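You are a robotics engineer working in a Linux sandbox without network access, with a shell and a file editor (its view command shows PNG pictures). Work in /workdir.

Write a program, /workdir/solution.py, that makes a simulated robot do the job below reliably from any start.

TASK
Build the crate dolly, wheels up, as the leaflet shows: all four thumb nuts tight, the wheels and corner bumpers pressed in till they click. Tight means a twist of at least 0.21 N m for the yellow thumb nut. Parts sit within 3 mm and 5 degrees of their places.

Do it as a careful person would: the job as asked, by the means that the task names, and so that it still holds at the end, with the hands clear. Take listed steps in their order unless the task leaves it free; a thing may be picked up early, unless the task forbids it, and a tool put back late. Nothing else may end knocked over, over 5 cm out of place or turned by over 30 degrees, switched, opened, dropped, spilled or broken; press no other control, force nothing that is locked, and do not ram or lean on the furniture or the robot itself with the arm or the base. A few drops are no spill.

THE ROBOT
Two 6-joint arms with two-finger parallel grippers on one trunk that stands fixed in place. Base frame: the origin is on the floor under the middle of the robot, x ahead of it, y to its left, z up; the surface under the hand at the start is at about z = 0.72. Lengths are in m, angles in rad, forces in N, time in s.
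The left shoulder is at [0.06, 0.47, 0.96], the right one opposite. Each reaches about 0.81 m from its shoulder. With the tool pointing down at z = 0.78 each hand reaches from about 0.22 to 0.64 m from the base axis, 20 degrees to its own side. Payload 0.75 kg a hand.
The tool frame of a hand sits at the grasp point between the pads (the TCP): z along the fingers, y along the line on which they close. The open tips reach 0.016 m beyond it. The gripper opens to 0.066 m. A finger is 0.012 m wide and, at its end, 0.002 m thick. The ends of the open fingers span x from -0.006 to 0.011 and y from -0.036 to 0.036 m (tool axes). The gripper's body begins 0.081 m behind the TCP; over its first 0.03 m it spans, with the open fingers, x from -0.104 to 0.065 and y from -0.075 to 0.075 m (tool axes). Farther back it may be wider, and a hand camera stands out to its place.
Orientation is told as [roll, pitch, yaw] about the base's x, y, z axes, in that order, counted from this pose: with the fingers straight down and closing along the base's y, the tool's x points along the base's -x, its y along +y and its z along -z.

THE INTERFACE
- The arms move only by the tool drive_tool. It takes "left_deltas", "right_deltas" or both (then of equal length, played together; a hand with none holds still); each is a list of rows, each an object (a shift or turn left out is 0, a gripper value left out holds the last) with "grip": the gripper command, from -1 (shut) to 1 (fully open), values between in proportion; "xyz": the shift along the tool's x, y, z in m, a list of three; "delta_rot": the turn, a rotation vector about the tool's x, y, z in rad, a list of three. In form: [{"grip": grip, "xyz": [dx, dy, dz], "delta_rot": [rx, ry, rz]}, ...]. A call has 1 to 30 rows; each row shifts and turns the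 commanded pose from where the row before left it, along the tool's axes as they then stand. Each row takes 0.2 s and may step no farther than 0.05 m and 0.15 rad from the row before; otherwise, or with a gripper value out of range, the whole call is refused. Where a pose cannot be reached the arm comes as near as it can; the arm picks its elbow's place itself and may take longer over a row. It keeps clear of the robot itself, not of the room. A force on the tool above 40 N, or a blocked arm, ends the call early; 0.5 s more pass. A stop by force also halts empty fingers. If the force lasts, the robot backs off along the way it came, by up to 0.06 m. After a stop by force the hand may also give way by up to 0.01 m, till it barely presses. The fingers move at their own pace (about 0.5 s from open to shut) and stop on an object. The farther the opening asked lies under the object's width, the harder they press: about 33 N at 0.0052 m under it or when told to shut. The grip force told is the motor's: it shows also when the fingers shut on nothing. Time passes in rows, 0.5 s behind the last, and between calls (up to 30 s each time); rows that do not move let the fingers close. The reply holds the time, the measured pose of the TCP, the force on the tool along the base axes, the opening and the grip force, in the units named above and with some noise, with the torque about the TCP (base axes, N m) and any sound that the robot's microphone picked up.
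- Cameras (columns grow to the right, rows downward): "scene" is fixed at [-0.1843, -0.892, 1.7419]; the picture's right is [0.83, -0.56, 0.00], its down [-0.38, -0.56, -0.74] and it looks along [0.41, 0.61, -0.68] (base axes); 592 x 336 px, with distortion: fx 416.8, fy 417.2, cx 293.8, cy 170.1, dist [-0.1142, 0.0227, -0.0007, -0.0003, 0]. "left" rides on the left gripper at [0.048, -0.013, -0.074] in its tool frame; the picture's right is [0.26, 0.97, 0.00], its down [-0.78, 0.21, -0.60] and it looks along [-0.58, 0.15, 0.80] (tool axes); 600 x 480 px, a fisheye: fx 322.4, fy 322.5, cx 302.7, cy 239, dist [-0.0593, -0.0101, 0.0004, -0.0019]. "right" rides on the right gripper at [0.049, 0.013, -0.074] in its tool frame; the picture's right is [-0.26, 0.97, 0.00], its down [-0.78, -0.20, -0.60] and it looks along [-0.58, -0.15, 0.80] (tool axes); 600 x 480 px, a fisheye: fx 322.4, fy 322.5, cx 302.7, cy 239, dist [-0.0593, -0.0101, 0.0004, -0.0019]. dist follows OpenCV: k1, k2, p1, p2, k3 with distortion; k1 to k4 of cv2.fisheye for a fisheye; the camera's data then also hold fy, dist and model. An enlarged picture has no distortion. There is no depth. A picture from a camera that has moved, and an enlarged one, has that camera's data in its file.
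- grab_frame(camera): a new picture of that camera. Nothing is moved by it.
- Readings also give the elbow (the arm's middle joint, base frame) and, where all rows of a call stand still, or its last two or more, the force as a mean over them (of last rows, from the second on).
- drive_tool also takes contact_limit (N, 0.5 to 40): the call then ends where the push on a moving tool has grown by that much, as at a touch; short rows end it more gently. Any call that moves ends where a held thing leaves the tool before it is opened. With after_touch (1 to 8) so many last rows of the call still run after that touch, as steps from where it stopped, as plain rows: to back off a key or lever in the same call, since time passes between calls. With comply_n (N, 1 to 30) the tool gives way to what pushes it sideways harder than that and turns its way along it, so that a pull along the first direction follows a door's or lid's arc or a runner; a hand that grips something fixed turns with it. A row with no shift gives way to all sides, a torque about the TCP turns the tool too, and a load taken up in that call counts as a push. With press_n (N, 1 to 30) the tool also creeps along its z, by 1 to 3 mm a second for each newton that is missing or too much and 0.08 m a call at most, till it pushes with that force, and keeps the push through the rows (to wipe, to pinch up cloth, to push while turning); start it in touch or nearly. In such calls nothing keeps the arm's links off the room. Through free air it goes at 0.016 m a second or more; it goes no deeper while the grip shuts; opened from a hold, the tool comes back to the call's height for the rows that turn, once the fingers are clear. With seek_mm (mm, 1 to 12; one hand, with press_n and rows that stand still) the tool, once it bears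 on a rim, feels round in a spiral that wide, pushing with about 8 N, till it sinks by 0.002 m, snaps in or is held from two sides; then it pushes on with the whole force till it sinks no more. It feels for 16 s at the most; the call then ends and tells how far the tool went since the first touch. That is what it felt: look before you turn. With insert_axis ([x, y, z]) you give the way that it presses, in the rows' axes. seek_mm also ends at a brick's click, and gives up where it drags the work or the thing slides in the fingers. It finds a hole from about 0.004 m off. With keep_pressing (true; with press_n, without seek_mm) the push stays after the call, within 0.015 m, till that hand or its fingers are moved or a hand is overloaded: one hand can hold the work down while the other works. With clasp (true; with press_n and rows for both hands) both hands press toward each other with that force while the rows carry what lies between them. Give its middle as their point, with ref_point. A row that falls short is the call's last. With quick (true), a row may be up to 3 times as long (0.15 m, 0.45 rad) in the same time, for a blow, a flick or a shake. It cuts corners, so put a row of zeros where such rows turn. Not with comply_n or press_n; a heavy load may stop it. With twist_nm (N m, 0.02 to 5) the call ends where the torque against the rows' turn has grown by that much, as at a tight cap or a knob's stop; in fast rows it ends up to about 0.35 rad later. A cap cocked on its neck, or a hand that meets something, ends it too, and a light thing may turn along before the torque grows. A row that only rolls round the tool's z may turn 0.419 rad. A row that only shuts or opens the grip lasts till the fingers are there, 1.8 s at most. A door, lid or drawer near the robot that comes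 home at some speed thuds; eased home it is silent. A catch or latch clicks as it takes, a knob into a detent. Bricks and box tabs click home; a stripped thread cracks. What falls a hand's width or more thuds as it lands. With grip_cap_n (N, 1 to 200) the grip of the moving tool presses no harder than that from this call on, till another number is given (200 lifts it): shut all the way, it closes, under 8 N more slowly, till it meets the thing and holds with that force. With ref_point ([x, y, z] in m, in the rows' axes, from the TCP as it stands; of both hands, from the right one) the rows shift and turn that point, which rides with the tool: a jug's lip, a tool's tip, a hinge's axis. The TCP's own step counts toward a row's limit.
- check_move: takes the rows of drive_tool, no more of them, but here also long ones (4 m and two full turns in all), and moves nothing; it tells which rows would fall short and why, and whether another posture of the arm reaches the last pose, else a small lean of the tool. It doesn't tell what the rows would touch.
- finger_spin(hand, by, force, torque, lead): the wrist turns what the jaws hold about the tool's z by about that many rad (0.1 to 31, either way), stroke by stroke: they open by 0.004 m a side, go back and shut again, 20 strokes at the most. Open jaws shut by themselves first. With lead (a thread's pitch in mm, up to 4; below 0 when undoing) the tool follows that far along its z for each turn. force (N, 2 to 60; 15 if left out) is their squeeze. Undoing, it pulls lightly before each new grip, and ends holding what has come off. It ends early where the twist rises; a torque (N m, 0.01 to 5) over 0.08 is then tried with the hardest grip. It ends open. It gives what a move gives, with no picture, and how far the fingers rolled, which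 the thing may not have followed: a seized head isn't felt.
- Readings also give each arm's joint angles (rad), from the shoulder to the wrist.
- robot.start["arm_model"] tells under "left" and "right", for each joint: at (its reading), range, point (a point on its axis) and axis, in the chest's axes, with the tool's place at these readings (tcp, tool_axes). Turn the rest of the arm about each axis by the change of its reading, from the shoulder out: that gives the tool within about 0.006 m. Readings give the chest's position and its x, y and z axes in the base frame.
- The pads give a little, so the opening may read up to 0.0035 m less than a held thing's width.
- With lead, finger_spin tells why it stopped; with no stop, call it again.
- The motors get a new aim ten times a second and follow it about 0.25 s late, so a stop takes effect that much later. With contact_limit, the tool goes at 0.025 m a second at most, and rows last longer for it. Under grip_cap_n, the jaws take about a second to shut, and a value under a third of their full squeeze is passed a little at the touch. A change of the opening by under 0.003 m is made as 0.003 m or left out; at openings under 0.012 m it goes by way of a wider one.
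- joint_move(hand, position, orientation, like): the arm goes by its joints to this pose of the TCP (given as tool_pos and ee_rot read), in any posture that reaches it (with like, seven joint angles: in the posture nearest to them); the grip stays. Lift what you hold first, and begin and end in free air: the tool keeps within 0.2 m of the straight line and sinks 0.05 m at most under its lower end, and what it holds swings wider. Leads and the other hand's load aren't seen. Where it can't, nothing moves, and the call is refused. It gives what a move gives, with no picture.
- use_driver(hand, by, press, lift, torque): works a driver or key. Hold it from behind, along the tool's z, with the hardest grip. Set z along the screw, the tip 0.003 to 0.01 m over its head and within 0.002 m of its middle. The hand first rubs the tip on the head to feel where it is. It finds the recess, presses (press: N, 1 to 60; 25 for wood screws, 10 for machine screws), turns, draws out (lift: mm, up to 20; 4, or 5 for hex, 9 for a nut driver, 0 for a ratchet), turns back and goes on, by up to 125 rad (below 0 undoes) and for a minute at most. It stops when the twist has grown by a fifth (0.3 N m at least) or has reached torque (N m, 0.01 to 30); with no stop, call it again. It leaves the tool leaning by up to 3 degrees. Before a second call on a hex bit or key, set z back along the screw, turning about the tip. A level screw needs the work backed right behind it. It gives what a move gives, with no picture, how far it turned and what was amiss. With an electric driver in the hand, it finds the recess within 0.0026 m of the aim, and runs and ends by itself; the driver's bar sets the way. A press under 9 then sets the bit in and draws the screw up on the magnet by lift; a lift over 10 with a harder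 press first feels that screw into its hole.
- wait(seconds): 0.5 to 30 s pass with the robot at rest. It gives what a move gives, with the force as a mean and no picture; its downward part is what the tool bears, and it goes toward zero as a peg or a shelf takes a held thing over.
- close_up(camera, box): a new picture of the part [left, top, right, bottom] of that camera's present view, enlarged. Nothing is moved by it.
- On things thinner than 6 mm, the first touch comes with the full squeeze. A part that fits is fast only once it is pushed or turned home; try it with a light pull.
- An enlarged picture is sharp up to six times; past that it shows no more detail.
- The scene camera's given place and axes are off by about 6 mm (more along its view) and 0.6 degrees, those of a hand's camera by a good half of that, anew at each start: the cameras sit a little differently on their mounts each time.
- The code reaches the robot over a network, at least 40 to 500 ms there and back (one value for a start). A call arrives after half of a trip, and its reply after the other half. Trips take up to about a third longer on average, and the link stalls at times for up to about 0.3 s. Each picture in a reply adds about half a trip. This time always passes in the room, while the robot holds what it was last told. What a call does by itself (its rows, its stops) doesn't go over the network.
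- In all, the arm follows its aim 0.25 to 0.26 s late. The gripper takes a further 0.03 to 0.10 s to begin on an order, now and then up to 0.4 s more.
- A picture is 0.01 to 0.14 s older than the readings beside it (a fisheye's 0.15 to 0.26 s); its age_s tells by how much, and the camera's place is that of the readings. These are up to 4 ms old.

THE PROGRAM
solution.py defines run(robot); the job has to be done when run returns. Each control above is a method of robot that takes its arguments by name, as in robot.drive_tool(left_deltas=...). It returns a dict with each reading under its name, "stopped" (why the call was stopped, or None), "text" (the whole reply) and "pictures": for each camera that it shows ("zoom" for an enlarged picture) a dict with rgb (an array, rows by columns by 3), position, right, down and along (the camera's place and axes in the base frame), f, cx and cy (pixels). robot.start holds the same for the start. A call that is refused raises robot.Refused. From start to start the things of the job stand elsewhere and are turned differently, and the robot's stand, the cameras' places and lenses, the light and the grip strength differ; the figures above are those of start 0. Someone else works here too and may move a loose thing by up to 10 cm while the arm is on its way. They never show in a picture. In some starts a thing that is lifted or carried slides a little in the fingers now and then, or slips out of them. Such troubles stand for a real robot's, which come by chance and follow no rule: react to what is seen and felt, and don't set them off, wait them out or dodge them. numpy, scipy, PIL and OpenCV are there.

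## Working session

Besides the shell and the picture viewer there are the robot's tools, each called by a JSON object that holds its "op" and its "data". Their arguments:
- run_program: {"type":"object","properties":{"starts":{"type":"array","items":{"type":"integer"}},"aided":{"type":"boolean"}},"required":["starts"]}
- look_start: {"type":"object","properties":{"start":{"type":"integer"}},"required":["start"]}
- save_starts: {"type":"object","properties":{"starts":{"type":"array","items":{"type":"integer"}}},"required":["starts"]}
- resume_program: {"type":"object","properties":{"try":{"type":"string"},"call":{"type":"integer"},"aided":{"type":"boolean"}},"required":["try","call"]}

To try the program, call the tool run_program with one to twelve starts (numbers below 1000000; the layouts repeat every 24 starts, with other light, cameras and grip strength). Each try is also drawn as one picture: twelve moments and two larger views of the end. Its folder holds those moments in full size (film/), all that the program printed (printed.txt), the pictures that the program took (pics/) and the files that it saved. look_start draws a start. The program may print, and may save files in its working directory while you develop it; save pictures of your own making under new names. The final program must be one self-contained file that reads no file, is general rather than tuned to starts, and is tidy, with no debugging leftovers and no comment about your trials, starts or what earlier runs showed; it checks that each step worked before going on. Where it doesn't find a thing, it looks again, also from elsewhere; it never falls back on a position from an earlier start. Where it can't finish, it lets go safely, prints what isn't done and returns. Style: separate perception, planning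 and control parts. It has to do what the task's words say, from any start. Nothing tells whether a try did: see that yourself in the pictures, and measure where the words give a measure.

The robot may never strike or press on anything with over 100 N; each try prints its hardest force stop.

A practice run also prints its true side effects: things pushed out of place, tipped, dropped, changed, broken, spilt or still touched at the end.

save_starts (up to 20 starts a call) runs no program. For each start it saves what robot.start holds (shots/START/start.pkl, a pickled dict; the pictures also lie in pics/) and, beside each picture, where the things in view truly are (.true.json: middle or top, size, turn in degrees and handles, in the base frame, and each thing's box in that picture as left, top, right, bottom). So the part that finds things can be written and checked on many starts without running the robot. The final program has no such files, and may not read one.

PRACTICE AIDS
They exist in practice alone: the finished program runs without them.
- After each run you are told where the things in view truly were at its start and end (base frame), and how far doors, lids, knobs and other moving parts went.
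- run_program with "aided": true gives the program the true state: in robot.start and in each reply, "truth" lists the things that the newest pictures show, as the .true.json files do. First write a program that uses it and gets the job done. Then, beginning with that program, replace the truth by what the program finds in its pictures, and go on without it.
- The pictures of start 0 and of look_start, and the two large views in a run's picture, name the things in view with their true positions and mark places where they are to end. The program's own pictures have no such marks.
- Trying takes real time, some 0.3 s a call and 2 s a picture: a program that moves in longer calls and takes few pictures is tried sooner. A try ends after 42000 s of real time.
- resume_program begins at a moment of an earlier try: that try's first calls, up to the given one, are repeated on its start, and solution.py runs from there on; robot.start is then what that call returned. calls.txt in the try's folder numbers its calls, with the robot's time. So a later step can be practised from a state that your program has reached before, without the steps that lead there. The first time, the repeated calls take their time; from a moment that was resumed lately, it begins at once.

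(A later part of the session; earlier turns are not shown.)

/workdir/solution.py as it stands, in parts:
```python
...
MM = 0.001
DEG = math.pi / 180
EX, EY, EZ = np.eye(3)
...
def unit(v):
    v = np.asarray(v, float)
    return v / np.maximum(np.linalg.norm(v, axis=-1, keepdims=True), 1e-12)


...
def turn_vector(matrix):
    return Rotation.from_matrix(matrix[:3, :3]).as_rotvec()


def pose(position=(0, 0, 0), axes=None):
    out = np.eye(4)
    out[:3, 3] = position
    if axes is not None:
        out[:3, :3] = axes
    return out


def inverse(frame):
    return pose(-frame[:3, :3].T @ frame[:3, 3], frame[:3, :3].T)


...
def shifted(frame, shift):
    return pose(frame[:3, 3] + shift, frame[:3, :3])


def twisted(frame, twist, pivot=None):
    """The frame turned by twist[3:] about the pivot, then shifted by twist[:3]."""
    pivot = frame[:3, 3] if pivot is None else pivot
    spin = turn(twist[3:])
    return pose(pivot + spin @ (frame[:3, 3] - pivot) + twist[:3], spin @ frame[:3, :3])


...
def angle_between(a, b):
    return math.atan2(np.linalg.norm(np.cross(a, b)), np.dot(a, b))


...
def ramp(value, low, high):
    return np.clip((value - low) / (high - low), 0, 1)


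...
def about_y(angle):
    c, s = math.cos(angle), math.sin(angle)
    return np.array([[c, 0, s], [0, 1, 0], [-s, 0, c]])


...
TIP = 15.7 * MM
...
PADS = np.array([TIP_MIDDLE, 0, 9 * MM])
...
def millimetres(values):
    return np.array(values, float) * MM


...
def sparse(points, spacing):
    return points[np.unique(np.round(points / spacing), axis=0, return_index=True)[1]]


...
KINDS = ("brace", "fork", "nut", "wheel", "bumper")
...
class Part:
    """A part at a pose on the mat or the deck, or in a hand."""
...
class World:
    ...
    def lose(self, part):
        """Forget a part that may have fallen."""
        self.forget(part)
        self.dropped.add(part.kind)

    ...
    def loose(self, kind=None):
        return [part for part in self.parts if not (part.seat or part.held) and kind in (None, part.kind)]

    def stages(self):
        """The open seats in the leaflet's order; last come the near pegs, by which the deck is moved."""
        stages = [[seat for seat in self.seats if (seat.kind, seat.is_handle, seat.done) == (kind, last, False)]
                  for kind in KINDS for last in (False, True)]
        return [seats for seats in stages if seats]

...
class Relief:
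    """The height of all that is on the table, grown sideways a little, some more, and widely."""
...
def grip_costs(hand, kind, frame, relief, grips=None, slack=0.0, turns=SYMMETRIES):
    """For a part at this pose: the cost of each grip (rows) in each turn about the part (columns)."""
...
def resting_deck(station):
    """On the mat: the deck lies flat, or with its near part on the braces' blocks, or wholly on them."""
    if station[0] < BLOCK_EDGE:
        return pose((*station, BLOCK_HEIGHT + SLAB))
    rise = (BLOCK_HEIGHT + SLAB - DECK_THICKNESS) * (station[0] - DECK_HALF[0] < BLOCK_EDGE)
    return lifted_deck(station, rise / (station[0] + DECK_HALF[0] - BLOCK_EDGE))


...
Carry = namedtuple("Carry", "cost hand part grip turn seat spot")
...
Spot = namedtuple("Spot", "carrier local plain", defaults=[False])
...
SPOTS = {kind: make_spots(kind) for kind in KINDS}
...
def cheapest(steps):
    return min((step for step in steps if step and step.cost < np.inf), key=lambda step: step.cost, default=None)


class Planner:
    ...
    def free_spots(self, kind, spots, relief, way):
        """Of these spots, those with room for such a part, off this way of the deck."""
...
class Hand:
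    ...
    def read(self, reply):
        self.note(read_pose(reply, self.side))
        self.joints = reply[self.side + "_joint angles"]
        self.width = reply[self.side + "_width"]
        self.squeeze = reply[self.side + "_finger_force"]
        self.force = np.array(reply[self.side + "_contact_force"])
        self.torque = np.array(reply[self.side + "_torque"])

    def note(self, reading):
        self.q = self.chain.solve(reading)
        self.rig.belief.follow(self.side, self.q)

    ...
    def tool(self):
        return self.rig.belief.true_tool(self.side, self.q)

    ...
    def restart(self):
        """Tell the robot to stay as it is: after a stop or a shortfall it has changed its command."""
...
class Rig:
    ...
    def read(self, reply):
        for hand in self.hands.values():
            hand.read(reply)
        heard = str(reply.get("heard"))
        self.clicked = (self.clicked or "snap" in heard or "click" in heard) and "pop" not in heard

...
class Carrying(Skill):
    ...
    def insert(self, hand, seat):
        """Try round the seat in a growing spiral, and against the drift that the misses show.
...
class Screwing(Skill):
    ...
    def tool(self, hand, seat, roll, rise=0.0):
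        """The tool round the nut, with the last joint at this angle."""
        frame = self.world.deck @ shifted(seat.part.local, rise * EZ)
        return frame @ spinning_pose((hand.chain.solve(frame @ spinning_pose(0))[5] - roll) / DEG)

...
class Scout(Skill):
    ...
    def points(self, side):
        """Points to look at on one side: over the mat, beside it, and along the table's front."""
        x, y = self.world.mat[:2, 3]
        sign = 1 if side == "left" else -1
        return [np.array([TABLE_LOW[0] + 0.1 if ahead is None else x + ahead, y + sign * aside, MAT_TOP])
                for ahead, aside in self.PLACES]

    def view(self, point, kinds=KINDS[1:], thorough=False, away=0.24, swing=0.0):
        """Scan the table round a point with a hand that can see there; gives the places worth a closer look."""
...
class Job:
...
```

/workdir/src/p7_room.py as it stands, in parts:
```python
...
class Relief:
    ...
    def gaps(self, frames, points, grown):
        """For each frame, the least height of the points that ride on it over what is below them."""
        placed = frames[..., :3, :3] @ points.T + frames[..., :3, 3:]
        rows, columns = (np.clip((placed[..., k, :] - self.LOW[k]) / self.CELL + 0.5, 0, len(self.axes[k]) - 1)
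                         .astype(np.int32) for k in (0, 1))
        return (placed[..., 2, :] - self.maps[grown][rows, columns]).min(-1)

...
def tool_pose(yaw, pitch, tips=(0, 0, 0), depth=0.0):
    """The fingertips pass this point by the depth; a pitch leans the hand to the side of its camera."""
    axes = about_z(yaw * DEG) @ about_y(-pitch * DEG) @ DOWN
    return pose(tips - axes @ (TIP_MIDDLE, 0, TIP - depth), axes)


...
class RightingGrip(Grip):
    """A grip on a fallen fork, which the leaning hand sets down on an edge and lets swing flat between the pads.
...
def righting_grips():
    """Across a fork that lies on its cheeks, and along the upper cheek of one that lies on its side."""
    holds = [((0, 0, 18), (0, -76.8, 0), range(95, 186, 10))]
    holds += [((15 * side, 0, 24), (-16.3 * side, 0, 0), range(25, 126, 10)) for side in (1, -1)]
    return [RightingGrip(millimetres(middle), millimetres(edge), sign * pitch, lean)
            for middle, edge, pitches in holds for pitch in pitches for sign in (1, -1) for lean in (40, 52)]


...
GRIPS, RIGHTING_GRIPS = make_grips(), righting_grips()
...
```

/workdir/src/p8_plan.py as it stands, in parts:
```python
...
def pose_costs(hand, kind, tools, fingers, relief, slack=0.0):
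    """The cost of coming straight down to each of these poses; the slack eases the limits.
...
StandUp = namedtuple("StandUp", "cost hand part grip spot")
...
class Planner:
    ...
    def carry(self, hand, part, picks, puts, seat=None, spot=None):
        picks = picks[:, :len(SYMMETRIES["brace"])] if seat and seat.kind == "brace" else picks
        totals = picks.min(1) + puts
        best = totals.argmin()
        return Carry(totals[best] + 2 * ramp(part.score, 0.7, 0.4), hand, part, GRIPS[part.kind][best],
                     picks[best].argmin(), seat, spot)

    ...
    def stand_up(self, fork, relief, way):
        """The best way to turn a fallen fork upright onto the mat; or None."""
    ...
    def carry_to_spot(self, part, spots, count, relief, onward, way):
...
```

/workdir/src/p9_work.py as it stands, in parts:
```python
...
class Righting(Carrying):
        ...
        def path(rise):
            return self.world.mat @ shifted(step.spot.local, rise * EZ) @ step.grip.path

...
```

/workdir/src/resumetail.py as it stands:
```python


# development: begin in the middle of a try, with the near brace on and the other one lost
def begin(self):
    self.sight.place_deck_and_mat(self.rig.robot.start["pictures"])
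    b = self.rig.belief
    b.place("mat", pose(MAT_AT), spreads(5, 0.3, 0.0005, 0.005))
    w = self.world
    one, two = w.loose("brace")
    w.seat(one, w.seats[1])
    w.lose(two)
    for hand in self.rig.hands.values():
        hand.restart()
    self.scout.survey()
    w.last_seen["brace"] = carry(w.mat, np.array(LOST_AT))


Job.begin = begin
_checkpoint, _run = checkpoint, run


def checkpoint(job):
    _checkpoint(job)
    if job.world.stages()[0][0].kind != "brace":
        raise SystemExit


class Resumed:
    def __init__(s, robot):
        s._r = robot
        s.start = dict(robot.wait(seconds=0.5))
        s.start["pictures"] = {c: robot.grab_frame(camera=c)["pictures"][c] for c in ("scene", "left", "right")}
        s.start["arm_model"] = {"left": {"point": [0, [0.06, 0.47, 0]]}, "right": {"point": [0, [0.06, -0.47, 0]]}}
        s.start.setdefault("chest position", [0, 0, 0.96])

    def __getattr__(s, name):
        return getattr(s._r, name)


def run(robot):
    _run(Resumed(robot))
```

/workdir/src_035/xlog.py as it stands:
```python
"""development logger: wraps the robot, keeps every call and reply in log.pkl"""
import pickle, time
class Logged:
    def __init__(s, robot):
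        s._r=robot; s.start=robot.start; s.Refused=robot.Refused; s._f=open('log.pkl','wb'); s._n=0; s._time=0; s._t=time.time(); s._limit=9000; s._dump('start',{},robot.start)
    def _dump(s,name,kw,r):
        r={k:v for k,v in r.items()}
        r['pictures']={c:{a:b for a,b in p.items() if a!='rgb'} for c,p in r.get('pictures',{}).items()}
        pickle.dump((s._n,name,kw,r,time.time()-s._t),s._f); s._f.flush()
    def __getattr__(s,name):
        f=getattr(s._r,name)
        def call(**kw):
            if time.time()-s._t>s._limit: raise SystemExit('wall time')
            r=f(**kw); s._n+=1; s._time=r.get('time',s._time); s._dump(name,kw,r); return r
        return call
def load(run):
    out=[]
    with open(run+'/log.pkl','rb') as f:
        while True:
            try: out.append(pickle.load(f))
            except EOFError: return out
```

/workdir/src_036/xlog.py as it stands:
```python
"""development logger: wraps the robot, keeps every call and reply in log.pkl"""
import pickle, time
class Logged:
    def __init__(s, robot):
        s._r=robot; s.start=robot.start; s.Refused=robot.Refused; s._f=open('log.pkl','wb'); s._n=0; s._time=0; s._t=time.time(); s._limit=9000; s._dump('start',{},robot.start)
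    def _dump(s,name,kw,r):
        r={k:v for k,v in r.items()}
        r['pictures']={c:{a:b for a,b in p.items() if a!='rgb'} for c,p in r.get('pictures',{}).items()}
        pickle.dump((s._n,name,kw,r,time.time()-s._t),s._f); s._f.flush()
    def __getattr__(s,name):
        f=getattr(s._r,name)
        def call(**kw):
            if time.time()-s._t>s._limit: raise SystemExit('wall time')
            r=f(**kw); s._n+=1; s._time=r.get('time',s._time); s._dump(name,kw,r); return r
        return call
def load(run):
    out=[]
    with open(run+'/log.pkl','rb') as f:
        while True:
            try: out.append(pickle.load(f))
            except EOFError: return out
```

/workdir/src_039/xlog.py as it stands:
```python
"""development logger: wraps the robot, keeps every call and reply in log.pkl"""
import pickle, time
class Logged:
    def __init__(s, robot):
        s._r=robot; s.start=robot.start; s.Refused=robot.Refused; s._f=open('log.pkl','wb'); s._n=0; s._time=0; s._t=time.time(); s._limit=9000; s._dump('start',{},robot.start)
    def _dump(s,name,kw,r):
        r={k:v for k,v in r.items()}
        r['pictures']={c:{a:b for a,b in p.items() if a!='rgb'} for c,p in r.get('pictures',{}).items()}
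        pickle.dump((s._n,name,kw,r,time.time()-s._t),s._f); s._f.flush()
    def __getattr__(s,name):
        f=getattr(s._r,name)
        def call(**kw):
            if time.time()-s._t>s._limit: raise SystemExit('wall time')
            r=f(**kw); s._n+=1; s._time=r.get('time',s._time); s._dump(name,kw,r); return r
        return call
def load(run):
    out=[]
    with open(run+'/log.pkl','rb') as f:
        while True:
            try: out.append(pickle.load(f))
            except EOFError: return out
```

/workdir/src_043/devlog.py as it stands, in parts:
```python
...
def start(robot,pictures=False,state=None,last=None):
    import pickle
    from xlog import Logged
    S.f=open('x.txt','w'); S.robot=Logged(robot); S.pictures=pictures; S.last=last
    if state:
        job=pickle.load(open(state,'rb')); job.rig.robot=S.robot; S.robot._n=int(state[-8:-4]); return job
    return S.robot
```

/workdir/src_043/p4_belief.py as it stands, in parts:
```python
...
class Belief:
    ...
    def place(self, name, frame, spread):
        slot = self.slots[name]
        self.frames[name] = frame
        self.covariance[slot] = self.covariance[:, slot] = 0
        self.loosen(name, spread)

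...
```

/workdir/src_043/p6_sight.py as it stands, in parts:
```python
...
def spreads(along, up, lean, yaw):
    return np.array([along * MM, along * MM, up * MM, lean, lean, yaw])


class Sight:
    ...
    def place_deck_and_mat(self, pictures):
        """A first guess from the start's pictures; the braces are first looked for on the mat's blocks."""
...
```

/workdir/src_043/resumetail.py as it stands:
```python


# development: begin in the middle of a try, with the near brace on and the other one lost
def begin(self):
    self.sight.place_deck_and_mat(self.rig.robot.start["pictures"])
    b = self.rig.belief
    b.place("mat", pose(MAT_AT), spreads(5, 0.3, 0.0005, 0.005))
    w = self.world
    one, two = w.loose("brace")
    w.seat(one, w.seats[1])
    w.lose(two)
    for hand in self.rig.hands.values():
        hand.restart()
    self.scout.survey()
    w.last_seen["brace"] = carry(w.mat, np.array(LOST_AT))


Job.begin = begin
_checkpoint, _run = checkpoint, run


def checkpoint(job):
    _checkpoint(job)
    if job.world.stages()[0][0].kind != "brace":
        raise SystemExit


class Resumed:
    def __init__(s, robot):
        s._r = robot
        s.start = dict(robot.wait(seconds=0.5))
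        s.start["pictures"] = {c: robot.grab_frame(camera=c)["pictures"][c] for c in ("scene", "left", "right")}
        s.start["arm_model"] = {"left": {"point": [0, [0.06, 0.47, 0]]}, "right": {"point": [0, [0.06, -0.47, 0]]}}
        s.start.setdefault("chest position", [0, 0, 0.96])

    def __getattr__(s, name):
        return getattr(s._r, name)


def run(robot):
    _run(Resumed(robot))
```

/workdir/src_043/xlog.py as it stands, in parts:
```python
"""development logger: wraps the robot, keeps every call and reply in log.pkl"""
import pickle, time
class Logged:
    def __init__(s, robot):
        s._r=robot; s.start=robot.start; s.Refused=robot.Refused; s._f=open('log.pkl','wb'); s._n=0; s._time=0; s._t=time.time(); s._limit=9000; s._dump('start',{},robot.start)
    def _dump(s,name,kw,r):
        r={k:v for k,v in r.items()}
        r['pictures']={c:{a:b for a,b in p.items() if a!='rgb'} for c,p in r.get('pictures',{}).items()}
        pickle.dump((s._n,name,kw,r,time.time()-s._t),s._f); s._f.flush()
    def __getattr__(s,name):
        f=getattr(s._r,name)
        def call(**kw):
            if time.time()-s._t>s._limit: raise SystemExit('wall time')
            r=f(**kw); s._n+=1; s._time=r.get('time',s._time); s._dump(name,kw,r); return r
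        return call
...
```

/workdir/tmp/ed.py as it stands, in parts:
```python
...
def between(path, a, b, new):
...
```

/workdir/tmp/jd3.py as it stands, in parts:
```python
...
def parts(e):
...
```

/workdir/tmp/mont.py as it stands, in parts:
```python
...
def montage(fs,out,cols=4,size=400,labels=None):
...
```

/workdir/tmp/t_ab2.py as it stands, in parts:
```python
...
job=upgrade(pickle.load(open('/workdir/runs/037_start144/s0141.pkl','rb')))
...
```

```bash
cd /workdir; grep -n "def place_deck_and_mat" -A16 src/p6_sight.py; grep -n "def regain_deck" -A22 src/p6_sight.py; sed -n 340,347p runs/043_start186/calls.txt
cat > src/resumefork.py <<'E'


# development: begin in the middle of a try, with the last fork fallen
def begin(self):
    self.sight.place_deck_and_mat(self.rig.robot.start["pictures"])
    b, w = self.rig.belief, self.world
    b.place("mat", pose((0.541, 0.07, 0.726)), spreads(5, 0.3, 0.0005, 0.005))
    local = inverse(w.mat) @ w.deck
    note("deck seen", local[:3, 3] * 1000, turn_vector(local) / DEG)
    rest = w.mat @ resting_deck(local[:2, 3])
    b.place("deck", twisted(rest, np.r_[0, 0, 0, 0, 0, turn_vector(local)[2]]), spreads(8, 1, 0.01, 0.03))
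    for part, seat in zip(w.loose("brace"), w.seats[:2]):
        w.seat(part, seat)
    for seat in w.seats:
        if seat.kind == "fork" and seat.name != "near right":
            part = Part("fork", "deck", seat.local, 0.6)
            w.parts.append(part)
            w.seat(part, seat)
    w.dropped.add("fork")
    for hand in self.rig.hands.values():
        hand.restart()
    for point in self.scout.points("right"):
        with suppress(Trouble):
            self.scout.view(point)
    for kind in KINDS[2:]:
        self.searches[kind] = 1
    w.last_seen["fork"] = np.array([0.46, -0.32, 0.74])
    self.trials = [90, 45]
    for hand in self.rig.hands.values():
        for grip in RIGHTING_GRIPS:
            if grip.cost < 4 * (80 * DEG) ** 2:
                self.planner.failures[grip, hand] = 20


def lay_on_side(job, fork):
    w, hand = job.world, job.rig.hands["right"]
    relief, steps = Relief(w, [fork]), []
    for side, sign in product((1, -1), (1, -1)):
        grip = RightingGrip(millimetres((15 * side, 0, 24)), millimetres((-16.3 * side, 0, 0)), 45 * sign, 52)
        pick = grip_costs(hand, "fork", w.frame(fork), relief, [grip]).min()
        spots = [Spot("mat", s.local @ pose((0, 0, 16.3 * MM), about_y(-side * math.pi / 2)), True)
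                 for s in SPOTS["fork"] if s.plain]
        for spot, frame, cost in job.planner.free_spots("fork", spots, relief, (job.planner.station,) * 2):
            steps.append(Carry(pick + cost + grip_costs(hand, "fork", frame, relief, [grip]).min(), hand, fork, grip,
                               0, None, spot))
    step = cheapest(steps)
    note("LAY", step and step.cost)
    if step:
        job.carrying.run(step)
        if fork in w.parts:
            w.lose(fork)


Job.begin = begin
_checkpoint, _run = checkpoint, run


def checkpoint(job):
    _checkpoint(job)
    job.count = getattr(job, "count", 0) + 1
    if job.world.stages()[0][0].kind != "fork" or job.count > 16:
        raise SystemExit
    forks = job.world.loose("fork")
    if forks and forks[0].local[2, 2] > 0.9 and job.trials:
        want = job.trials.pop(0)
        job.planner.failures.clear()
        for hand in job.rig.hands.values():
            for grip in RIGHTING_GRIPS:
                pitch = angle_between(grip.tool[:3, 2], -EZ) / DEG
                job.planner.failures[grip, hand] = abs(pitch - want) / 3
        try:
            lay_on_side(job, forks[0])
        except Trouble as trouble:
            note("LAY TROUBLE", trouble)


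def describe(step, plain=describe):
    if isinstance(step, StandUp):
        return "standup %s cost %.1f pitch %.0f tilt %.0f to %s" % (
            step.hand.side, step.cost, angle_between(step.grip.tool[:3, 2], -EZ) / DEG,
            math.sqrt(step.grip.cost / 4) / DEG, step.spot.local[:3, 3] * 1000)
    return plain(step)

E
sed -n '/^class Resumed/,$p' src/resumetail.py >> src/resumefork.py; python3 build.py dev; cat src/resumefork.py >> solution.py; python3 -c "import ast;ast.parse(open('solution.py').read())"; python3 tmp/lint.py solution.py; grep -n "def place(" -A8 src/p4_belief.py; grep -n "def grab" -A8 src/p6_sight.py
```

```text
530:    def place_deck_and_mat(self, pictures):
531-        """A first guess from the start's pictures; the braces are first looked for on the mat's blocks."""
532-        views = [self.take(hand, pictures[side]) for side, hand in self.rig.hands.items()]
533-        deck = find_deck([*views, self.grab("scene", pictures["scene"])])
534-        self.belief.place("deck", deck, spreads(15, 0.3, 0.001, 0.04))
535-        self.belief.place("mat", deck @ inverse(DECK_HOME), spreads(3, 0.3, 0.0005, 0.005))
536-        self.belief.tie("mat", "deck", (1, 1, 0, 0, 0, 1))
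537-        self.world.parts += [Part("brace", "mat", frame.copy(), 0.6) for frame in BRACE_HOMES]
242:    def regain_deck(self, view, guess):
243-        """Fit the deck from a rough guess; if it does not show plainly there, the belief stays as it was."""
244-        frame, covariance = self.world.deck, self.belief.covariance.copy()
245-        self.belief.place("deck", guess, spreads(14, 2.5, 0.02, 0.1))
246-        for _ in range(2):
247-            fit = self.fit_carrier(view, "deck", 0)
248-            self.belief.place("deck", fit.motion @ self.world.deck, spreads(5, 2, 0.015, 0.03))
249-        note("  regain", fit.support, fit.count, twist_between(frame, self.world.deck) * 1000)  #D
250-        if fit.support > self.PLAIN and fit.count > 300:
251-            return self.anchor(view, "deck")
252-        self.belief.frames["deck"], self.belief.covariance = frame, covariance
253-        return False
254-
255-    def refit(self, view, part, spread, frame=None):
256-        """The part's pose near the given or the known one, and the share of its outline that bears it out."""
257-        frame = self.world.frame(part) if frame is None else frame
258-        fit = fit_bodies(view, [Body(part.shape, frame)], carry(frame, MIDDLES[part.kind]), spread,
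259-                         self.world.bodies(without=(part,)))
260-        note("  refit", part.kind, fit.support, fit.count, fit.twist * 1000)  #D
261-        show(view, part.kind, [Body(part.shape, fit.motion @ frame)], self.world.bodies(without=(part,)))  #D
262-        return fit.motion @ frame, fit.support * (fit.count > 15)
263-
264-    def on_level_ground(self, kind, frame):
340 547.9 s drive_tool
341 549.8 s drive_tool
342 549.9 s grab_frame
343 551.2 s drive_tool
344 553.5 s drive_tool
345 553.6 s grab_frame
346 558.5 s drive_tool
347 559.5 s drive_tool
3589 lines
once: ['__len__', '__str__']
undefined: ['refusal']
attr never read: ['Job']
twice: ['Job', 'describe', 'checkpoint', 'run']
1335             note("  along", name, "%.2f sd %.2f prior %.2f" % (np.linalg.solve(fit.information + np.eye(6), fit.evidence)[:3] @ along * 1000, fit.vagueness(along) * 1000, math.sqrt(self.belief.spread(hand.side, name, fit.pivot)[1, 1]) * 1000))  #D
1595         note("ADMIT", kind, score, frame[:3, 3] * 1000, "tilt %.0f" % (angle_between(frame[:3, 2], EZ) / DEG), [seat.name for seat in seats])  #D
2654             note("STOP", [line for line in reply["text"].split("\n") if "out of reach" in line or line.startswith("stopped")])  #D
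2712         note("go", hand.side, len(tools), goal[:3, 3] * 1000, "lean %.0f" % (angle_between(goal[:3, 2], -EZ) / DEG), "q", hand.q * 10, "miss", hand.miss(goal) * 1000)  #D
2896             note("  MISS", attempt, "offset", offset * 1000, "drift", drift * 1000, "landing", self.landing(part, seat) * 1000)  #D
3109                 note("  helper", helper.width * 1000, helper.force, helper.miss(self.world.deck @ peg_hold(helper, pitch)) * 1000)  #D
3167                 note("  free", free, hand.miss(self.tool(hand, seat, free)) * 1000, hand.force, -hand.torque[2] * -1)  #D
3186             note("  turn %.2f lag %.0f twist %.2f" % (self.roll, (hand.goal - hand.q)[5] * 1000, twists[-1]), hand.force, hand.width * 1000, hand.miss(self.tool(hand, seat, self.roll))[:3] * 1000)  #D
3227             note("  press", force, hand.force, hand.torque, "miss", hand.miss(goal(0), (TIP_MIDDLE, 0, TIP)) * 1000, int(self.rig.clicked))  #D
3287         note("  lead", self.station(holds) * 1000, [(hand.miss(frames[-1] @ hold) * 1000, hand.force) for hand, hold in holds.items()])  #D
3301         note("  deck at", twist_between(resting, inverse(self.world.mat) @ self.world.deck) * 1000, "from", station * 1000)  #D
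3417                 note("TROUBLE", trouble, "" if isinstance(trouble, Trouble) else __import__("traceback").format_exc())  #D
3511         return "carry %s %s %s grip %d cost %.1f to %s" % (step.hand.side, step.part.kind, step.part.local[:3, 3] * 1000, GRIPS[step.part.kind].index(step.grip), step.cost, step.seat.name if step.seat else (step.spot.carrier, step.spot.local[:3, 3] * 1000))  #D
3512     return "fasten %s %s %s cost %.1f" % (step.hand.side, step.seat.kind, step.seat.name, step.cost) if isinstance(step, Fasten) else str(step)  #D
3533     print(LOG["robot"]._n, *['%.2f' % x if isinstance(x, (float, np.floating)) else x for x in a], file=LOG["f"], flush=True)
55:    def place(self, name, frame, spread):
56-        slot = self.slots[name]
57-        self.frames[name] = frame
58-        self.covariance[slot] = self.covariance[:, slot] = 0
59-        self.loosen(name, spread)
60-
61-    def loosen(self, name, spread):
62-        slot = self.slots[name]
63-        self.covariance[slot, slot] += np.diag(np.square(spread))
162:    def grab(self, camera, picture=None):
163-        return View(picture or self.rig.robot.grab_frame(camera=camera)["pictures"][camera], self.gains[camera])
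164-
165-    def take(self, hand, picture=None):
166-        view = self.grab(hand.side, picture)
167-        hand.note(view.frame @ inverse(hand.given_mount))
168-        self.place(hand, view)
169-        return view
170-
```

{"op": "resume_program", "data": {"try": "043_start186", "call": 345}}

```text
start 186: the program ran to its end; ended at 709 s after 92 calls; force stops 0; side effects: none; picture: runs/044_start186/film.png
truly, at the start (base frame, m): dolly brace middle [0.407, 0.242, 0.74], turned -90.0 degrees; dolly brace middle [0.407, -0.102, 0.74], turned -90.0 degrees; wheel fork middle [0.43, 0.483, 0.747], turned -69.0 degrees; wheel fork middle [0.642, 0.328, 0.747], turned -90.0 degrees; wheel fork middle [0.515, -0.188, 0.747], turned -90.0 degrees; wheel fork middle [0.642, -0.188, 0.747], turned -90.0 degrees; yellow thumb nut middle [0.347, 0.402, 0.728], turned 9.0 degrees; dolly wheel middle [0.634, 0.565, 0.739], turned -77.0 degrees; corner bumper middle [0.533, 0.439, 0.736], turned 16.0 degrees; yellow thumb nut middle [0.348, 0.205, 0.728], turned -158.0 degrees; dolly wheel middle [0.694, 0.389, 0.745], turned -42.0 degrees; corner bumper middle [0.629, 0.457, 0.736], turned -90.0 degrees; yellow thumb nut middle [0.462, -0.237, 0.734], turned 80.0 degrees; dolly wheel middle [0.557, -0.258, 0.751], turned -90.0 degrees; corner bumper middle [0.584, -0.359, 0.735], turned 19.0 degrees; yellow thumb nut middle [0.495, -0.382, 0.728], turned 65.0 degrees
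truly, at the end (base frame, m): dolly brace middle [0.373, 0.133, 0.754], turned -102.0 degrees; dolly brace middle [0.502, 0.105, 0.749], turned -102.0 degrees; wheel fork middle [0.397, 0.237, 0.778], turned 168.0 degrees; wheel fork middle [0.525, 0.21, 0.774], turned 167.0 degrees; wheel fork middle [0.351, 0.029, 0.78], turned -12.0 degrees; wheel fork middle [0.48, 0.002, 0.775], turned -12.0 degrees; yellow thumb nut middle [0.347, 0.402, 0.728], turned 9.0 degrees; dolly wheel middle [0.634, 0.565, 0.739], turned -77.0 degrees; corner bumper middle [0.533, 0.439, 0.736], turned 16.0 degrees; yellow thumb nut middle [0.561, 0.344, 0.734], turned 54.0 degrees; dolly wheel middle [0.694, 0.389, 0.745], turned -43.0 degrees; corner bumper middle [0.629, 0.457, 0.736], turned -90.0 degrees; yellow thumb nut middle [0.462, -0.237, 0.734], turned 80.0 degrees; dolly wheel middle [0.559, -0.238, 0.745], turned 109.0 degrees; corner bumper middle [0.584, -0.359, 0.734], turned 19.0 degrees; yellow thumb nut middle [0.495, -0.382, 0.728], turned 65.0 degrees
Not done: far left nut, far left wheel, far left bumper, far right nut, far right wheel, far right bumper, near left nut, near left wheel, near left bumper, near right nut, near right wheel, near right bumper
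stopped early
```

```bash
cd /workdir/runs/044_start186; grep -v -E "anchor|refit (nut|wheel|bumper)|along|CHECKPOINT" x.txt | cut -c1-170 | sed -n 1,120p; ls pics | head -50 | tr '\n' ' '
```

```text
0 deck seen [-86.  65.  16.] [  0.   0. -12.]
3 go left 3 [305.  500.  955.7] lean 0 q [ 1.2 -3.  22.5  0.  12.   1.2] miss [ 1.4 -0.2  0.8  0.  -7.  -4. ]
4 go right 13 [509.9 -81.5 869. ] lean 10 q [ 7.4  8.5  8.8 -0.6 12.6  4. ] miss [ 2.3 -0.9 -1.7 -3.8 -4.1  0.9]
5 calibrate right 0.91 [ 6.  -1.2 -3.   2.8  0.8  0.4]
5 ADMIT wheel 0.64 [ 563.2 -257.9  750.4] tilt 90 []
5 ADMIT wheel 0.65 [ 653.3 -258.5  750.7] tilt 89 []
6 go right 9 [306.9 -52.8 898.6] lean 0 q [10.1  5.1 13.8  0.7 13.   5.4] miss [-0.9 -1.4  0.5 -3.9  0.1 -3.1]
7 calibrate right 0.89 [ 6.  -1.  -3.1  4.7  1.2  1.2]
7 ADMIT nut 0.72 [ 472.6 -237.8  725.6] tilt 1 []
8 go right 9 [ 303.8 -250.   874. ] lean 0 q [ 7.1  0.8 21.3  0.6  9.8  4. ] miss [-1.1  0.1 -1.   2.3  0.3  0.7]
9 calibrate right 0.86 [ 6.1 -1.  -3.   4.3  0.   1.7]
10 go right 9 [ 298.9 -443.1  874. ] lean 0 q [ 1.  -1.7 24.3  0.7  9.3  0.9] miss [-0.7 -2.  -0.9 -0.6  1.6  1.4]
11 ADMIT nut 0.63 [ 505.9 -384.9  719.3] tilt 1 []
12 go right 12 [ 554.4 -442.2  874. ] lean 0 q [ 0.4  5.7 13.5  0.6 12.7  0.5] miss [ 0.3  0.1 -0.2  2.7 -2.4 -5.1]
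13 ADMIT bumper 0.69 [ 677.8 -372.6  719.7] tilt 1 []
13 ADMIT bumper 0.77 [ 595.8 -359.2  723.8] tilt 17 []
14 go right 9 [ 537.1 -246.8  874. ] lean 0 q [ 4.2  6.9 11.6  0.6 13.5  2.5] miss [ 1.5 -0.9  1.7  0.2 -3.2 -0.4]
16 go right 6 [ 638.1 -254.3  855.9] lean 20 q [ 3.6  8.2 10.1 -0.2 10.3  2.7] miss [ 0.4  2.8 -0.8  5.  -8.7  1.2]
18 go right 9 [ 669.1 -442.7  867.1] lean 10 q [ 0.2  9.1  7.7  0.6 13.4  0.5] miss [1.8 2.8 1.8 1.9 1.  1. ]
19 SEARCH fork 0
20 go right 12 [ 442.1 -334.5  855.2] lean 0 q [ 3.2  3.4 18.3  0.6 10.2  2. ] miss [-0.6  1.8  1.2  0.7  3.7 -3.7]
21 ADMIT fork 0.53 [ 468.9 -313.1  770.6] tilt 145 []
21   hint [ 413.  -542.6  731.7]
21 STEP standup right cost 11.4 pitch 125 tilt 85 to [  20. -275.    0.]
23 go right 8 [ 487.  -313.2  807.5] lean 20 q [ 2.8  7.7 12.8  1.8 14.9  3.1] miss [ 1.7  1.1  0.3  0.5 -5.4 -7. ]
24   refit fork 0.56 164 [ 0.3  0.5  0.9  2.4 26.8 17.8]
26   refit fork 0.53 189 [-0.  -0.1 -1.3 -1.5 15.5 -2.5]
30   at grip [ 0.5  0.  -0.6 -0.6  1.6  2.9]
31   gripped 32.40 32.80
33 go right 18 [ 570.8 -120.5  839. ] lean 40 q [  3.9   9.2  10.    8.   11.  -14.6] miss [ 1.5  0.4  3.2  8.1 -4.1 -5.9]
37   touch [6.  2.  3.4] 32.80
38   swung [-1.5  0.9  8.8] 32.80 [ -3.4  -5.   -9.1 -17.1   9.9   3.2]
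41 SEARCH fork 0
43 go right 21 [ 557.6 -233.4  855.2] lean 0 q [ 4.3  8.1  9.9  0.6 13.9  2.5] miss [ 0.2 -0.  -0.8 -0.8 -0.5 -3.4]
44 FORGET wheel [ 564.6 -246.   749.8]
44 ADMIT fork 0.46 [ 573.5 -205.5  725.7] tilt 1 []
44 ADMIT fork 0.47 [ 573.6 -205.4  725.5] tilt 0 []
44 LAY 6.13
46 go right 17 [ 555.5 -204.2  804.3] lean 45 q [  6.5   6.8  16.7 -12.5   5.7  18.9] miss [ 0.1 -0.7 -0.9 -4.6  2.3  3.4]
47   refit fork 0.54 333 [-0.4 -0.1  0.6 -4.6 -5.9 -3.4]
49   refit fork 0.47 351 [ 0.6  0.7  0.1 -4.1 -4.  -3. ]
56 LAY TROUBLE something is in the way of the hand
56 STEP carry right fork [  22.3 -273.7    0.2] grip 1 cost 2.7 to near right
58 go right 31 [ 574.2 -198.1  807.7] lean 8 q [  4.3   9.4   9.    1.8  12.7 -10.3] miss [-1.8  1.1 -1.9  3.4  8.8  3.3]
59   refit fork 0.51 260 [ -0.9   4.7   1.1   0.9  -3.2 -45.1]
61   refit fork 0.55 322 [-0.   0.3  0.7  1.2 -5.2  1.2]
65   at grip [ 0.4 -0.6  0.1  2.4 -1.7 -4.3]
66   gripped 32.00 32.80
68 go right 12 [356.3   6.7 840.5] lean 8 q [ 9.7  7.8 11.2  1.5 11.9 -3.7] miss [ 2.9  0.6  2.1  3.5 -5.7 -4.8]
70   refit fork 0.54 335 [ 0.1  0.1  0.3 -7.8 -4.2 -0.9]
72   refit fork 0.51 334 [-0.1 -0.1  0.1 -1.  -0.4  0. ]
78   lined up [-0.5  0.1 -0.8  1.4  0.1 -0.8]
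80   refit fork 0.49 332 [ 0.1  0.1  0.   2.5 -0.2 -0.8]
80   hooked [-0.9 -1.7 10.6] [ 2.1 10.4  7.8] [-5.4 -7.7  1.5]
81   lower 7.50 lag 0.69 [ 0.4 -1.7  2.6]
82   lower 2.25 lag 1.21 [1.2 1.2 2.4]
83   lower -3.00 lag 3.78 [1.4 1.  5.5]
84   refit fork 0.51 327 [ 0.1  0.2 -0.1  1.8  0.6 -1.4]
84   down [0.7 1.3 7.8] [1.4 1.  5.5]
87   refit fork 0.47 271 [ 0.1  0.2  1.1  2.7  0.2 -6.6]
87   verify fork near right [0.3 1.  7.2]
88 go right 20 [ 305.  -500.   955.7] lean 0 q [-1.4 -3.1 22.6  0.6 12.4 -0.8] miss [0.8 1.6 1.2 1.7 2.8 0.3]
388_right.json 388_right.png 390_scene.json 390_scene.png 391_left.json 391_left.png 392_right.json 392_right.png 397_right.json 397_right.png 399_right.json 399_right.png 401_right.json 401_right.png 403_right.json 403_right.png 405_right.json 405_right.png 408_right.json 408_right.png 410_right.json 410_right.png 412_right.json 412_right.png 414_right.json 414_right.png 417_right.json 417_right.png 419_right.json 419_right.png 429_right.json 429_right.png 433_right.json 433_right.png 438_right.json 438_right.png 441_right.json 441_right.png 443_right.json 443_right.png 454_right.json 454_right.png 456_right.json 456_right.png 465_right.json 465_right.png 467_right.json 467_right.png 476_right.json 476_right.png 
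```

```bash
cd /workdir/tmp; python3 - <<'E'
from mont import montage
d='/workdir/runs/044_start186/pics/%d_right.png'
ns=[414,417,419,429,433,438,441,443,454,456,465,476]
montage([d%n for n in ns],'/workdir/tmp/a.png',4,400,[str(n) for n in ns])
E
sed -n '/^49 /,/^56 /p' ../runs/044_start186/x.txt | cut -c1-160; head -30 t_rd.py
```

```text
49   anchor mat 0.47 187 [ 1.3  1.1  0.6  2.7 -3.3  1.1] 
49   refit fork 0.47 351 [ 0.6  0.7  0.1 -4.1 -4.  -3. ]
56 LAY TROUBLE something is in the way of the hand
import sys; sys.path.insert(0,'/workdir/src')
from xlog import load
import numpy as np
np.set_printoptions(precision=1,suppress=True,linewidth=200)
s=sys.argv[2]
for n,name,kw,r,t in load('/workdir/runs/'+sys.argv[1]):
    if any(int(a.split('-')[0])<=n<=int(a.split('-')[1]) for a in sys.argv[3:]) and s+'_width' in r: print(n,name,len(kw.get(s+'_deltas',[])),np.array(r[s+'_tool_pos'])*1000,np.array(r[s+'_ee_rot'])*57.3,r[s+'_contact_force'],r[s+'_width'],r[s+'_finger_force'],r.get('heard'))
```

View /workdir/tmp/a.png

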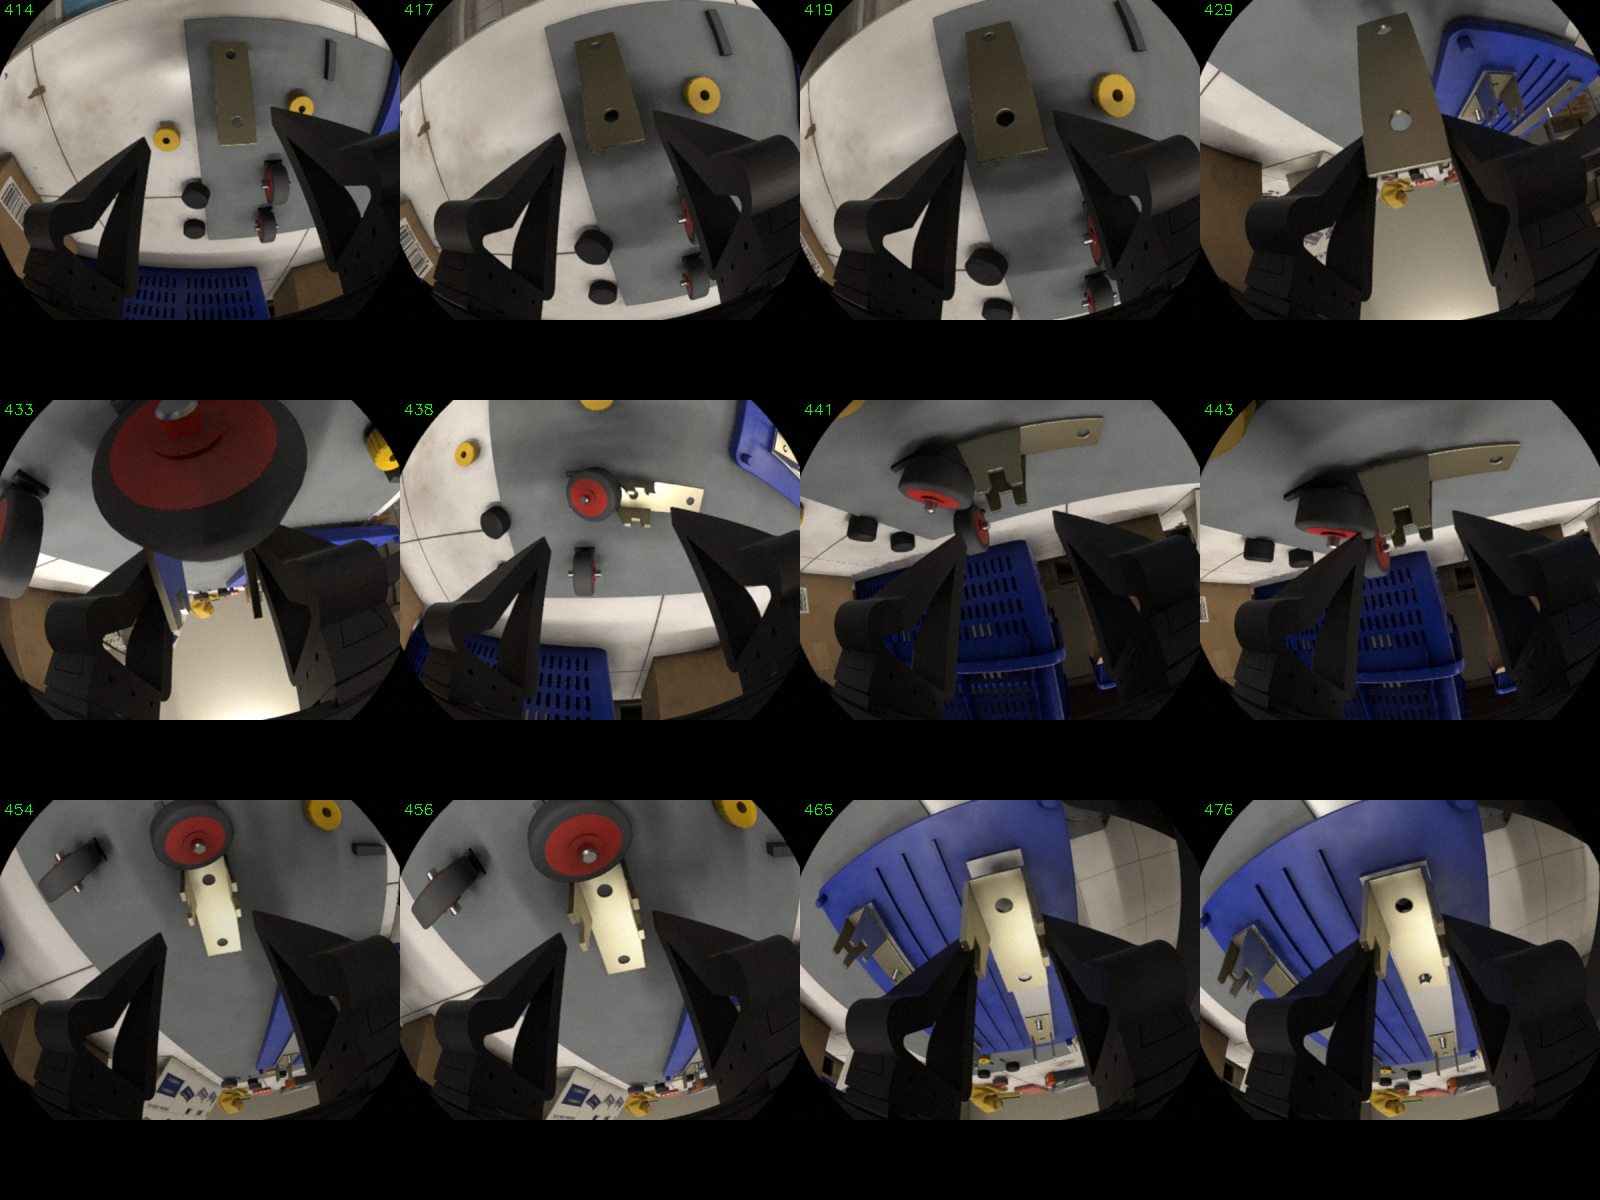

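```bash
cd /workdir/tmp; grep -n "def sparse" -A6 ../src/p*.py; python3 - <<'E'
from ed import *
between('p7_room.py','class RightingGrip(Grip):','def righting_grips():','''class RightingGrip(Grip):
    """A grip on a fallen fork, which the leaning hand sets down on an edge and lets swing flat between the pads.

    In the frame of the fork as it then stands, the path holds the tool's poses and the shadow the ground under them.
    """

    def __init__(self, middle, edge, pitch, lean):
        yaw, tilt = math.atan2(pitch * edge[1], pitch * edge[0]) / DEG, max(abs(pitch) - lean, 0) * DEG
        super().__init__(tool_pose(yaw, pitch, middle, TIP - PADS[2]), 32.6 * MM, 4 * tilt ** 2)
        tilted = [twisted(self.tool, np.r_[0, 0, 0, angle * unit(np.cross(EZ, edge))], edge)
                  for angle in np.linspace(tilt, 0, 21)]
        self.path = np.array([shifted(tilted[0], carry(tool, PADS) - carry(tilted[0], PADS)) for tool in tilted])
        points = np.vstack([carry(tool, self.fingers) for tool in self.path[::10]])
        self.shadow = sparse(points * (1, 1, 0), 14 * MM) + 8 * MM * EZ


''')
between('p8_plan.py','    def stand_up(','    def carry_to_spot(','''    def stand_up(self, fork, relief, way):
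        """The best way to turn a fallen fork upright onto the mat, if possible where that is bare; or None."""
        spots, steps = self.free_spots("fork", [spot for spot in SPOTS["fork"] if spot.plain], relief, way), []
        frames, crowding = np.array([frame for _, frame, _ in spots]), np.array([cost for _, _, cost in spots])
        for hand, grip in product(self.hands.values(), RIGHTING_GRIPS if spots else ()):
            pick = grip_costs(hand, "fork", self.world.frame(fork), relief, [grip], self.slack).min()
            if pick < np.inf:
                costs = pose_costs(hand, "fork", frames[:, None] @ grip.path[::10], grip.fingers, relief).mean(1)
                costs += 8 * ramp(relief.gaps(frames, grip.shadow, Relief.WIDE), 0, -30 * MM)
                costs += pick + crowding + self.failures[grip, hand]
                steps.append(StandUp(costs.min(), hand, fork, grip, spots[costs.argmin()][0]))
        return cheapest(steps)

''')
E
cd ..; python3 build.py dev; cat src/resumefork.py >> solution.py; cd tmp; python3 - <<'E'
import time,sys; sys.path.insert(0,'/workdir/src')
from p7_room import *
t=time.time(); g=righting_grips(); print(len(g),time.time()-t,len(g[0].shadow))
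E
timeout 100 python3 t_fork.py 2 0 1 2 3 4 5 6 7 8 > tf_a.txt 2>&1 & timeout 100 python3 t_fork.py 2 10 12 14 16 18 19 20 22 > tf_b.txt 2>&1; wait; cat tf_a.txt tf_b.txt | cut -c1-200 | grep -E "BAD|SHOVE|NOROUTE|Error|Trace"; cat tf_a.txt tf_b.txt | grep -c OK
```

```text
../src/p1b_kit.py:172:def sparse(points, spacing):
../src/p1b_kit.py-173-    return points[np.unique(np.round(points / spacing), axis=0, return_index=True)[1]]
../src/p1b_kit.py-174-
../src/p1b_kit.py-175-
../src/p1b_kit.py-176-BUMPER_PROFILE = millimetres([(15, 0), (18, 3), (18, 18), (15, 21)])
../src/p1b_kit.py-177-MAT_HALF = np.array([172, 420]) * MM
../src/p1b_kit.py-178-DECK_HOME = pose((40 * MM, 0, DECK_THICKNESS))
3591 lines
128 0.30602550506591797 64
OK  0 deck [ 39. 169.  40.] up [ 27.  64. -72.] 1s SHOVE>t139 UP(3>52 t83 c13.2) Lfo Rfo Lfo
OK  0 mat [-91. 183.  43.] up [ 54.  42. -73.] 1s Rfo SHOVE>t151 UP(55>40 t54 c9.9) Lfo
OK  2 mat [ -65. -206.   48.] up [-40.  31. -86.] 1s Lfo SHOVE>t162 UP(17>52 t93 c18.1) Rfo
OK  3 mat [  37. -361.   41.] up [-65.  -0. -76.] 2s <<-94,-22>> Lbr Lfo Rfo Lfo SHOVE>t94 SHOVE>t94 UP(30>40 t85 c14.8) Rfo!8
OK  3 deck [ 74. 159.  43.] up [-27.  45. -85.] 1s SHOVE>t138 UP(13>52 t73 c10.3) Lfo Rfo Lfo
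OK  4 mat [130. 224.  39.] up [-67.  36. -65.] 1s Lfo Rfo Rfo SHOVE>t94 UP(9>40 t45 c4.6) Lfo
OK  10 deck [  49. -141.   43.] up [-25.  50. -83.] 1s SHOVE>t149 UP(34>52 t63 c11.0) Rfo
OK  10 mat [-130. -191.   34.] up [-96.  25.   9.] 1s Lfo SHOVE>t0 Rfo
OK  16 mat [ 141. -293.   39.] up [ -0.  56. -83.] 2s <<-94,-22>> Lbr Rfo Lfo Lfo SHOVE>t146 SHOVE>t151 UP(35>52 t63 c12.1) Rfo
OK  16 mat [ -93. -255.   22.] up [ 94. -33.  -7.] 1s SHOVE>t92 UP(29>40 t25 c4.1) Rfo!8
OK  20 mat [ -45. -244.   21.] up [-96. -27. -12.] 1s Lfo SHOVE>t96 UP(12>52 t42 c7.4) Rfo
73
```

{"op": "resume_program", "data": {"try": "043_start186", "call": 345}}

```text
start 186: the program ran to its end; ended at 699 s after 85 calls; force stops 0; side effects: none; picture: runs/045_start186/film.png
truly, at the start (base frame, m): dolly brace middle [0.407, 0.242, 0.74], turned -90.0 degrees; dolly brace middle [0.407, -0.102, 0.74], turned -90.0 degrees; wheel fork middle [0.43, 0.483, 0.747], turned -69.0 degrees; wheel fork middle [0.642, 0.328, 0.747], turned -90.0 degrees; wheel fork middle [0.515, -0.188, 0.747], turned -90.0 degrees; wheel fork middle [0.642, -0.188, 0.747], turned -90.0 degrees; yellow thumb nut middle [0.347, 0.402, 0.728], turned 9.0 degrees; dolly wheel middle [0.634, 0.565, 0.739], turned -77.0 degrees; corner bumper middle [0.533, 0.439, 0.736], turned 16.0 degrees; yellow thumb nut middle [0.348, 0.205, 0.728], turned -158.0 degrees; dolly wheel middle [0.694, 0.389, 0.745], turned -42.0 degrees; corner bumper middle [0.629, 0.457, 0.736], turned -90.0 degrees; yellow thumb nut middle [0.462, -0.237, 0.734], turned 80.0 degrees; dolly wheel middle [0.557, -0.258, 0.751], turned -90.0 degrees; corner bumper middle [0.584, -0.359, 0.735], turned 19.0 degrees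; yellow thumb nut middle [0.495, -0.382, 0.728], turned 65.0 degrees
truly, at the end (base frame, m): dolly brace middle [0.373, 0.133, 0.754], turned -102.0 degrees; dolly brace middle [0.502, 0.105, 0.749], turned -102.0 degrees; wheel fork middle [0.397, 0.237, 0.778], turned 168.0 degrees; wheel fork middle [0.525, 0.21, 0.774], turned 167.0 degrees; wheel fork middle [0.351, 0.03, 0.78], turned -12.0 degrees; wheel fork middle [0.48, 0.002, 0.775], turned -12.0 degrees; yellow thumb nut middle [0.347, 0.402, 0.728], turned 9.0 degrees; dolly wheel middle [0.634, 0.565, 0.739], turned -77.0 degrees; corner bumper middle [0.533, 0.439, 0.736], turned 16.0 degrees; yellow thumb nut middle [0.561, 0.344, 0.734], turned 54.0 degrees; dolly wheel middle [0.694, 0.389, 0.745], turned -43.0 degrees; corner bumper middle [0.629, 0.457, 0.736], turned -90.0 degrees; yellow thumb nut middle [0.462, -0.237, 0.734], turned 80.0 degrees; dolly wheel middle [0.557, -0.258, 0.751], turned -90.0 degrees; corner bumper middle [0.584, -0.359, 0.734], turned 19.0 degrees; yellow thumb nut middle [0.495, -0.382, 0.728], turned 65.0 degrees
Not done: far left nut, far left wheel, far left bumper, far right nut, far right wheel, far right bumper, near left nut, near left wheel, near left bumper, near right nut, near right wheel, near right bumper
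stopped early
```

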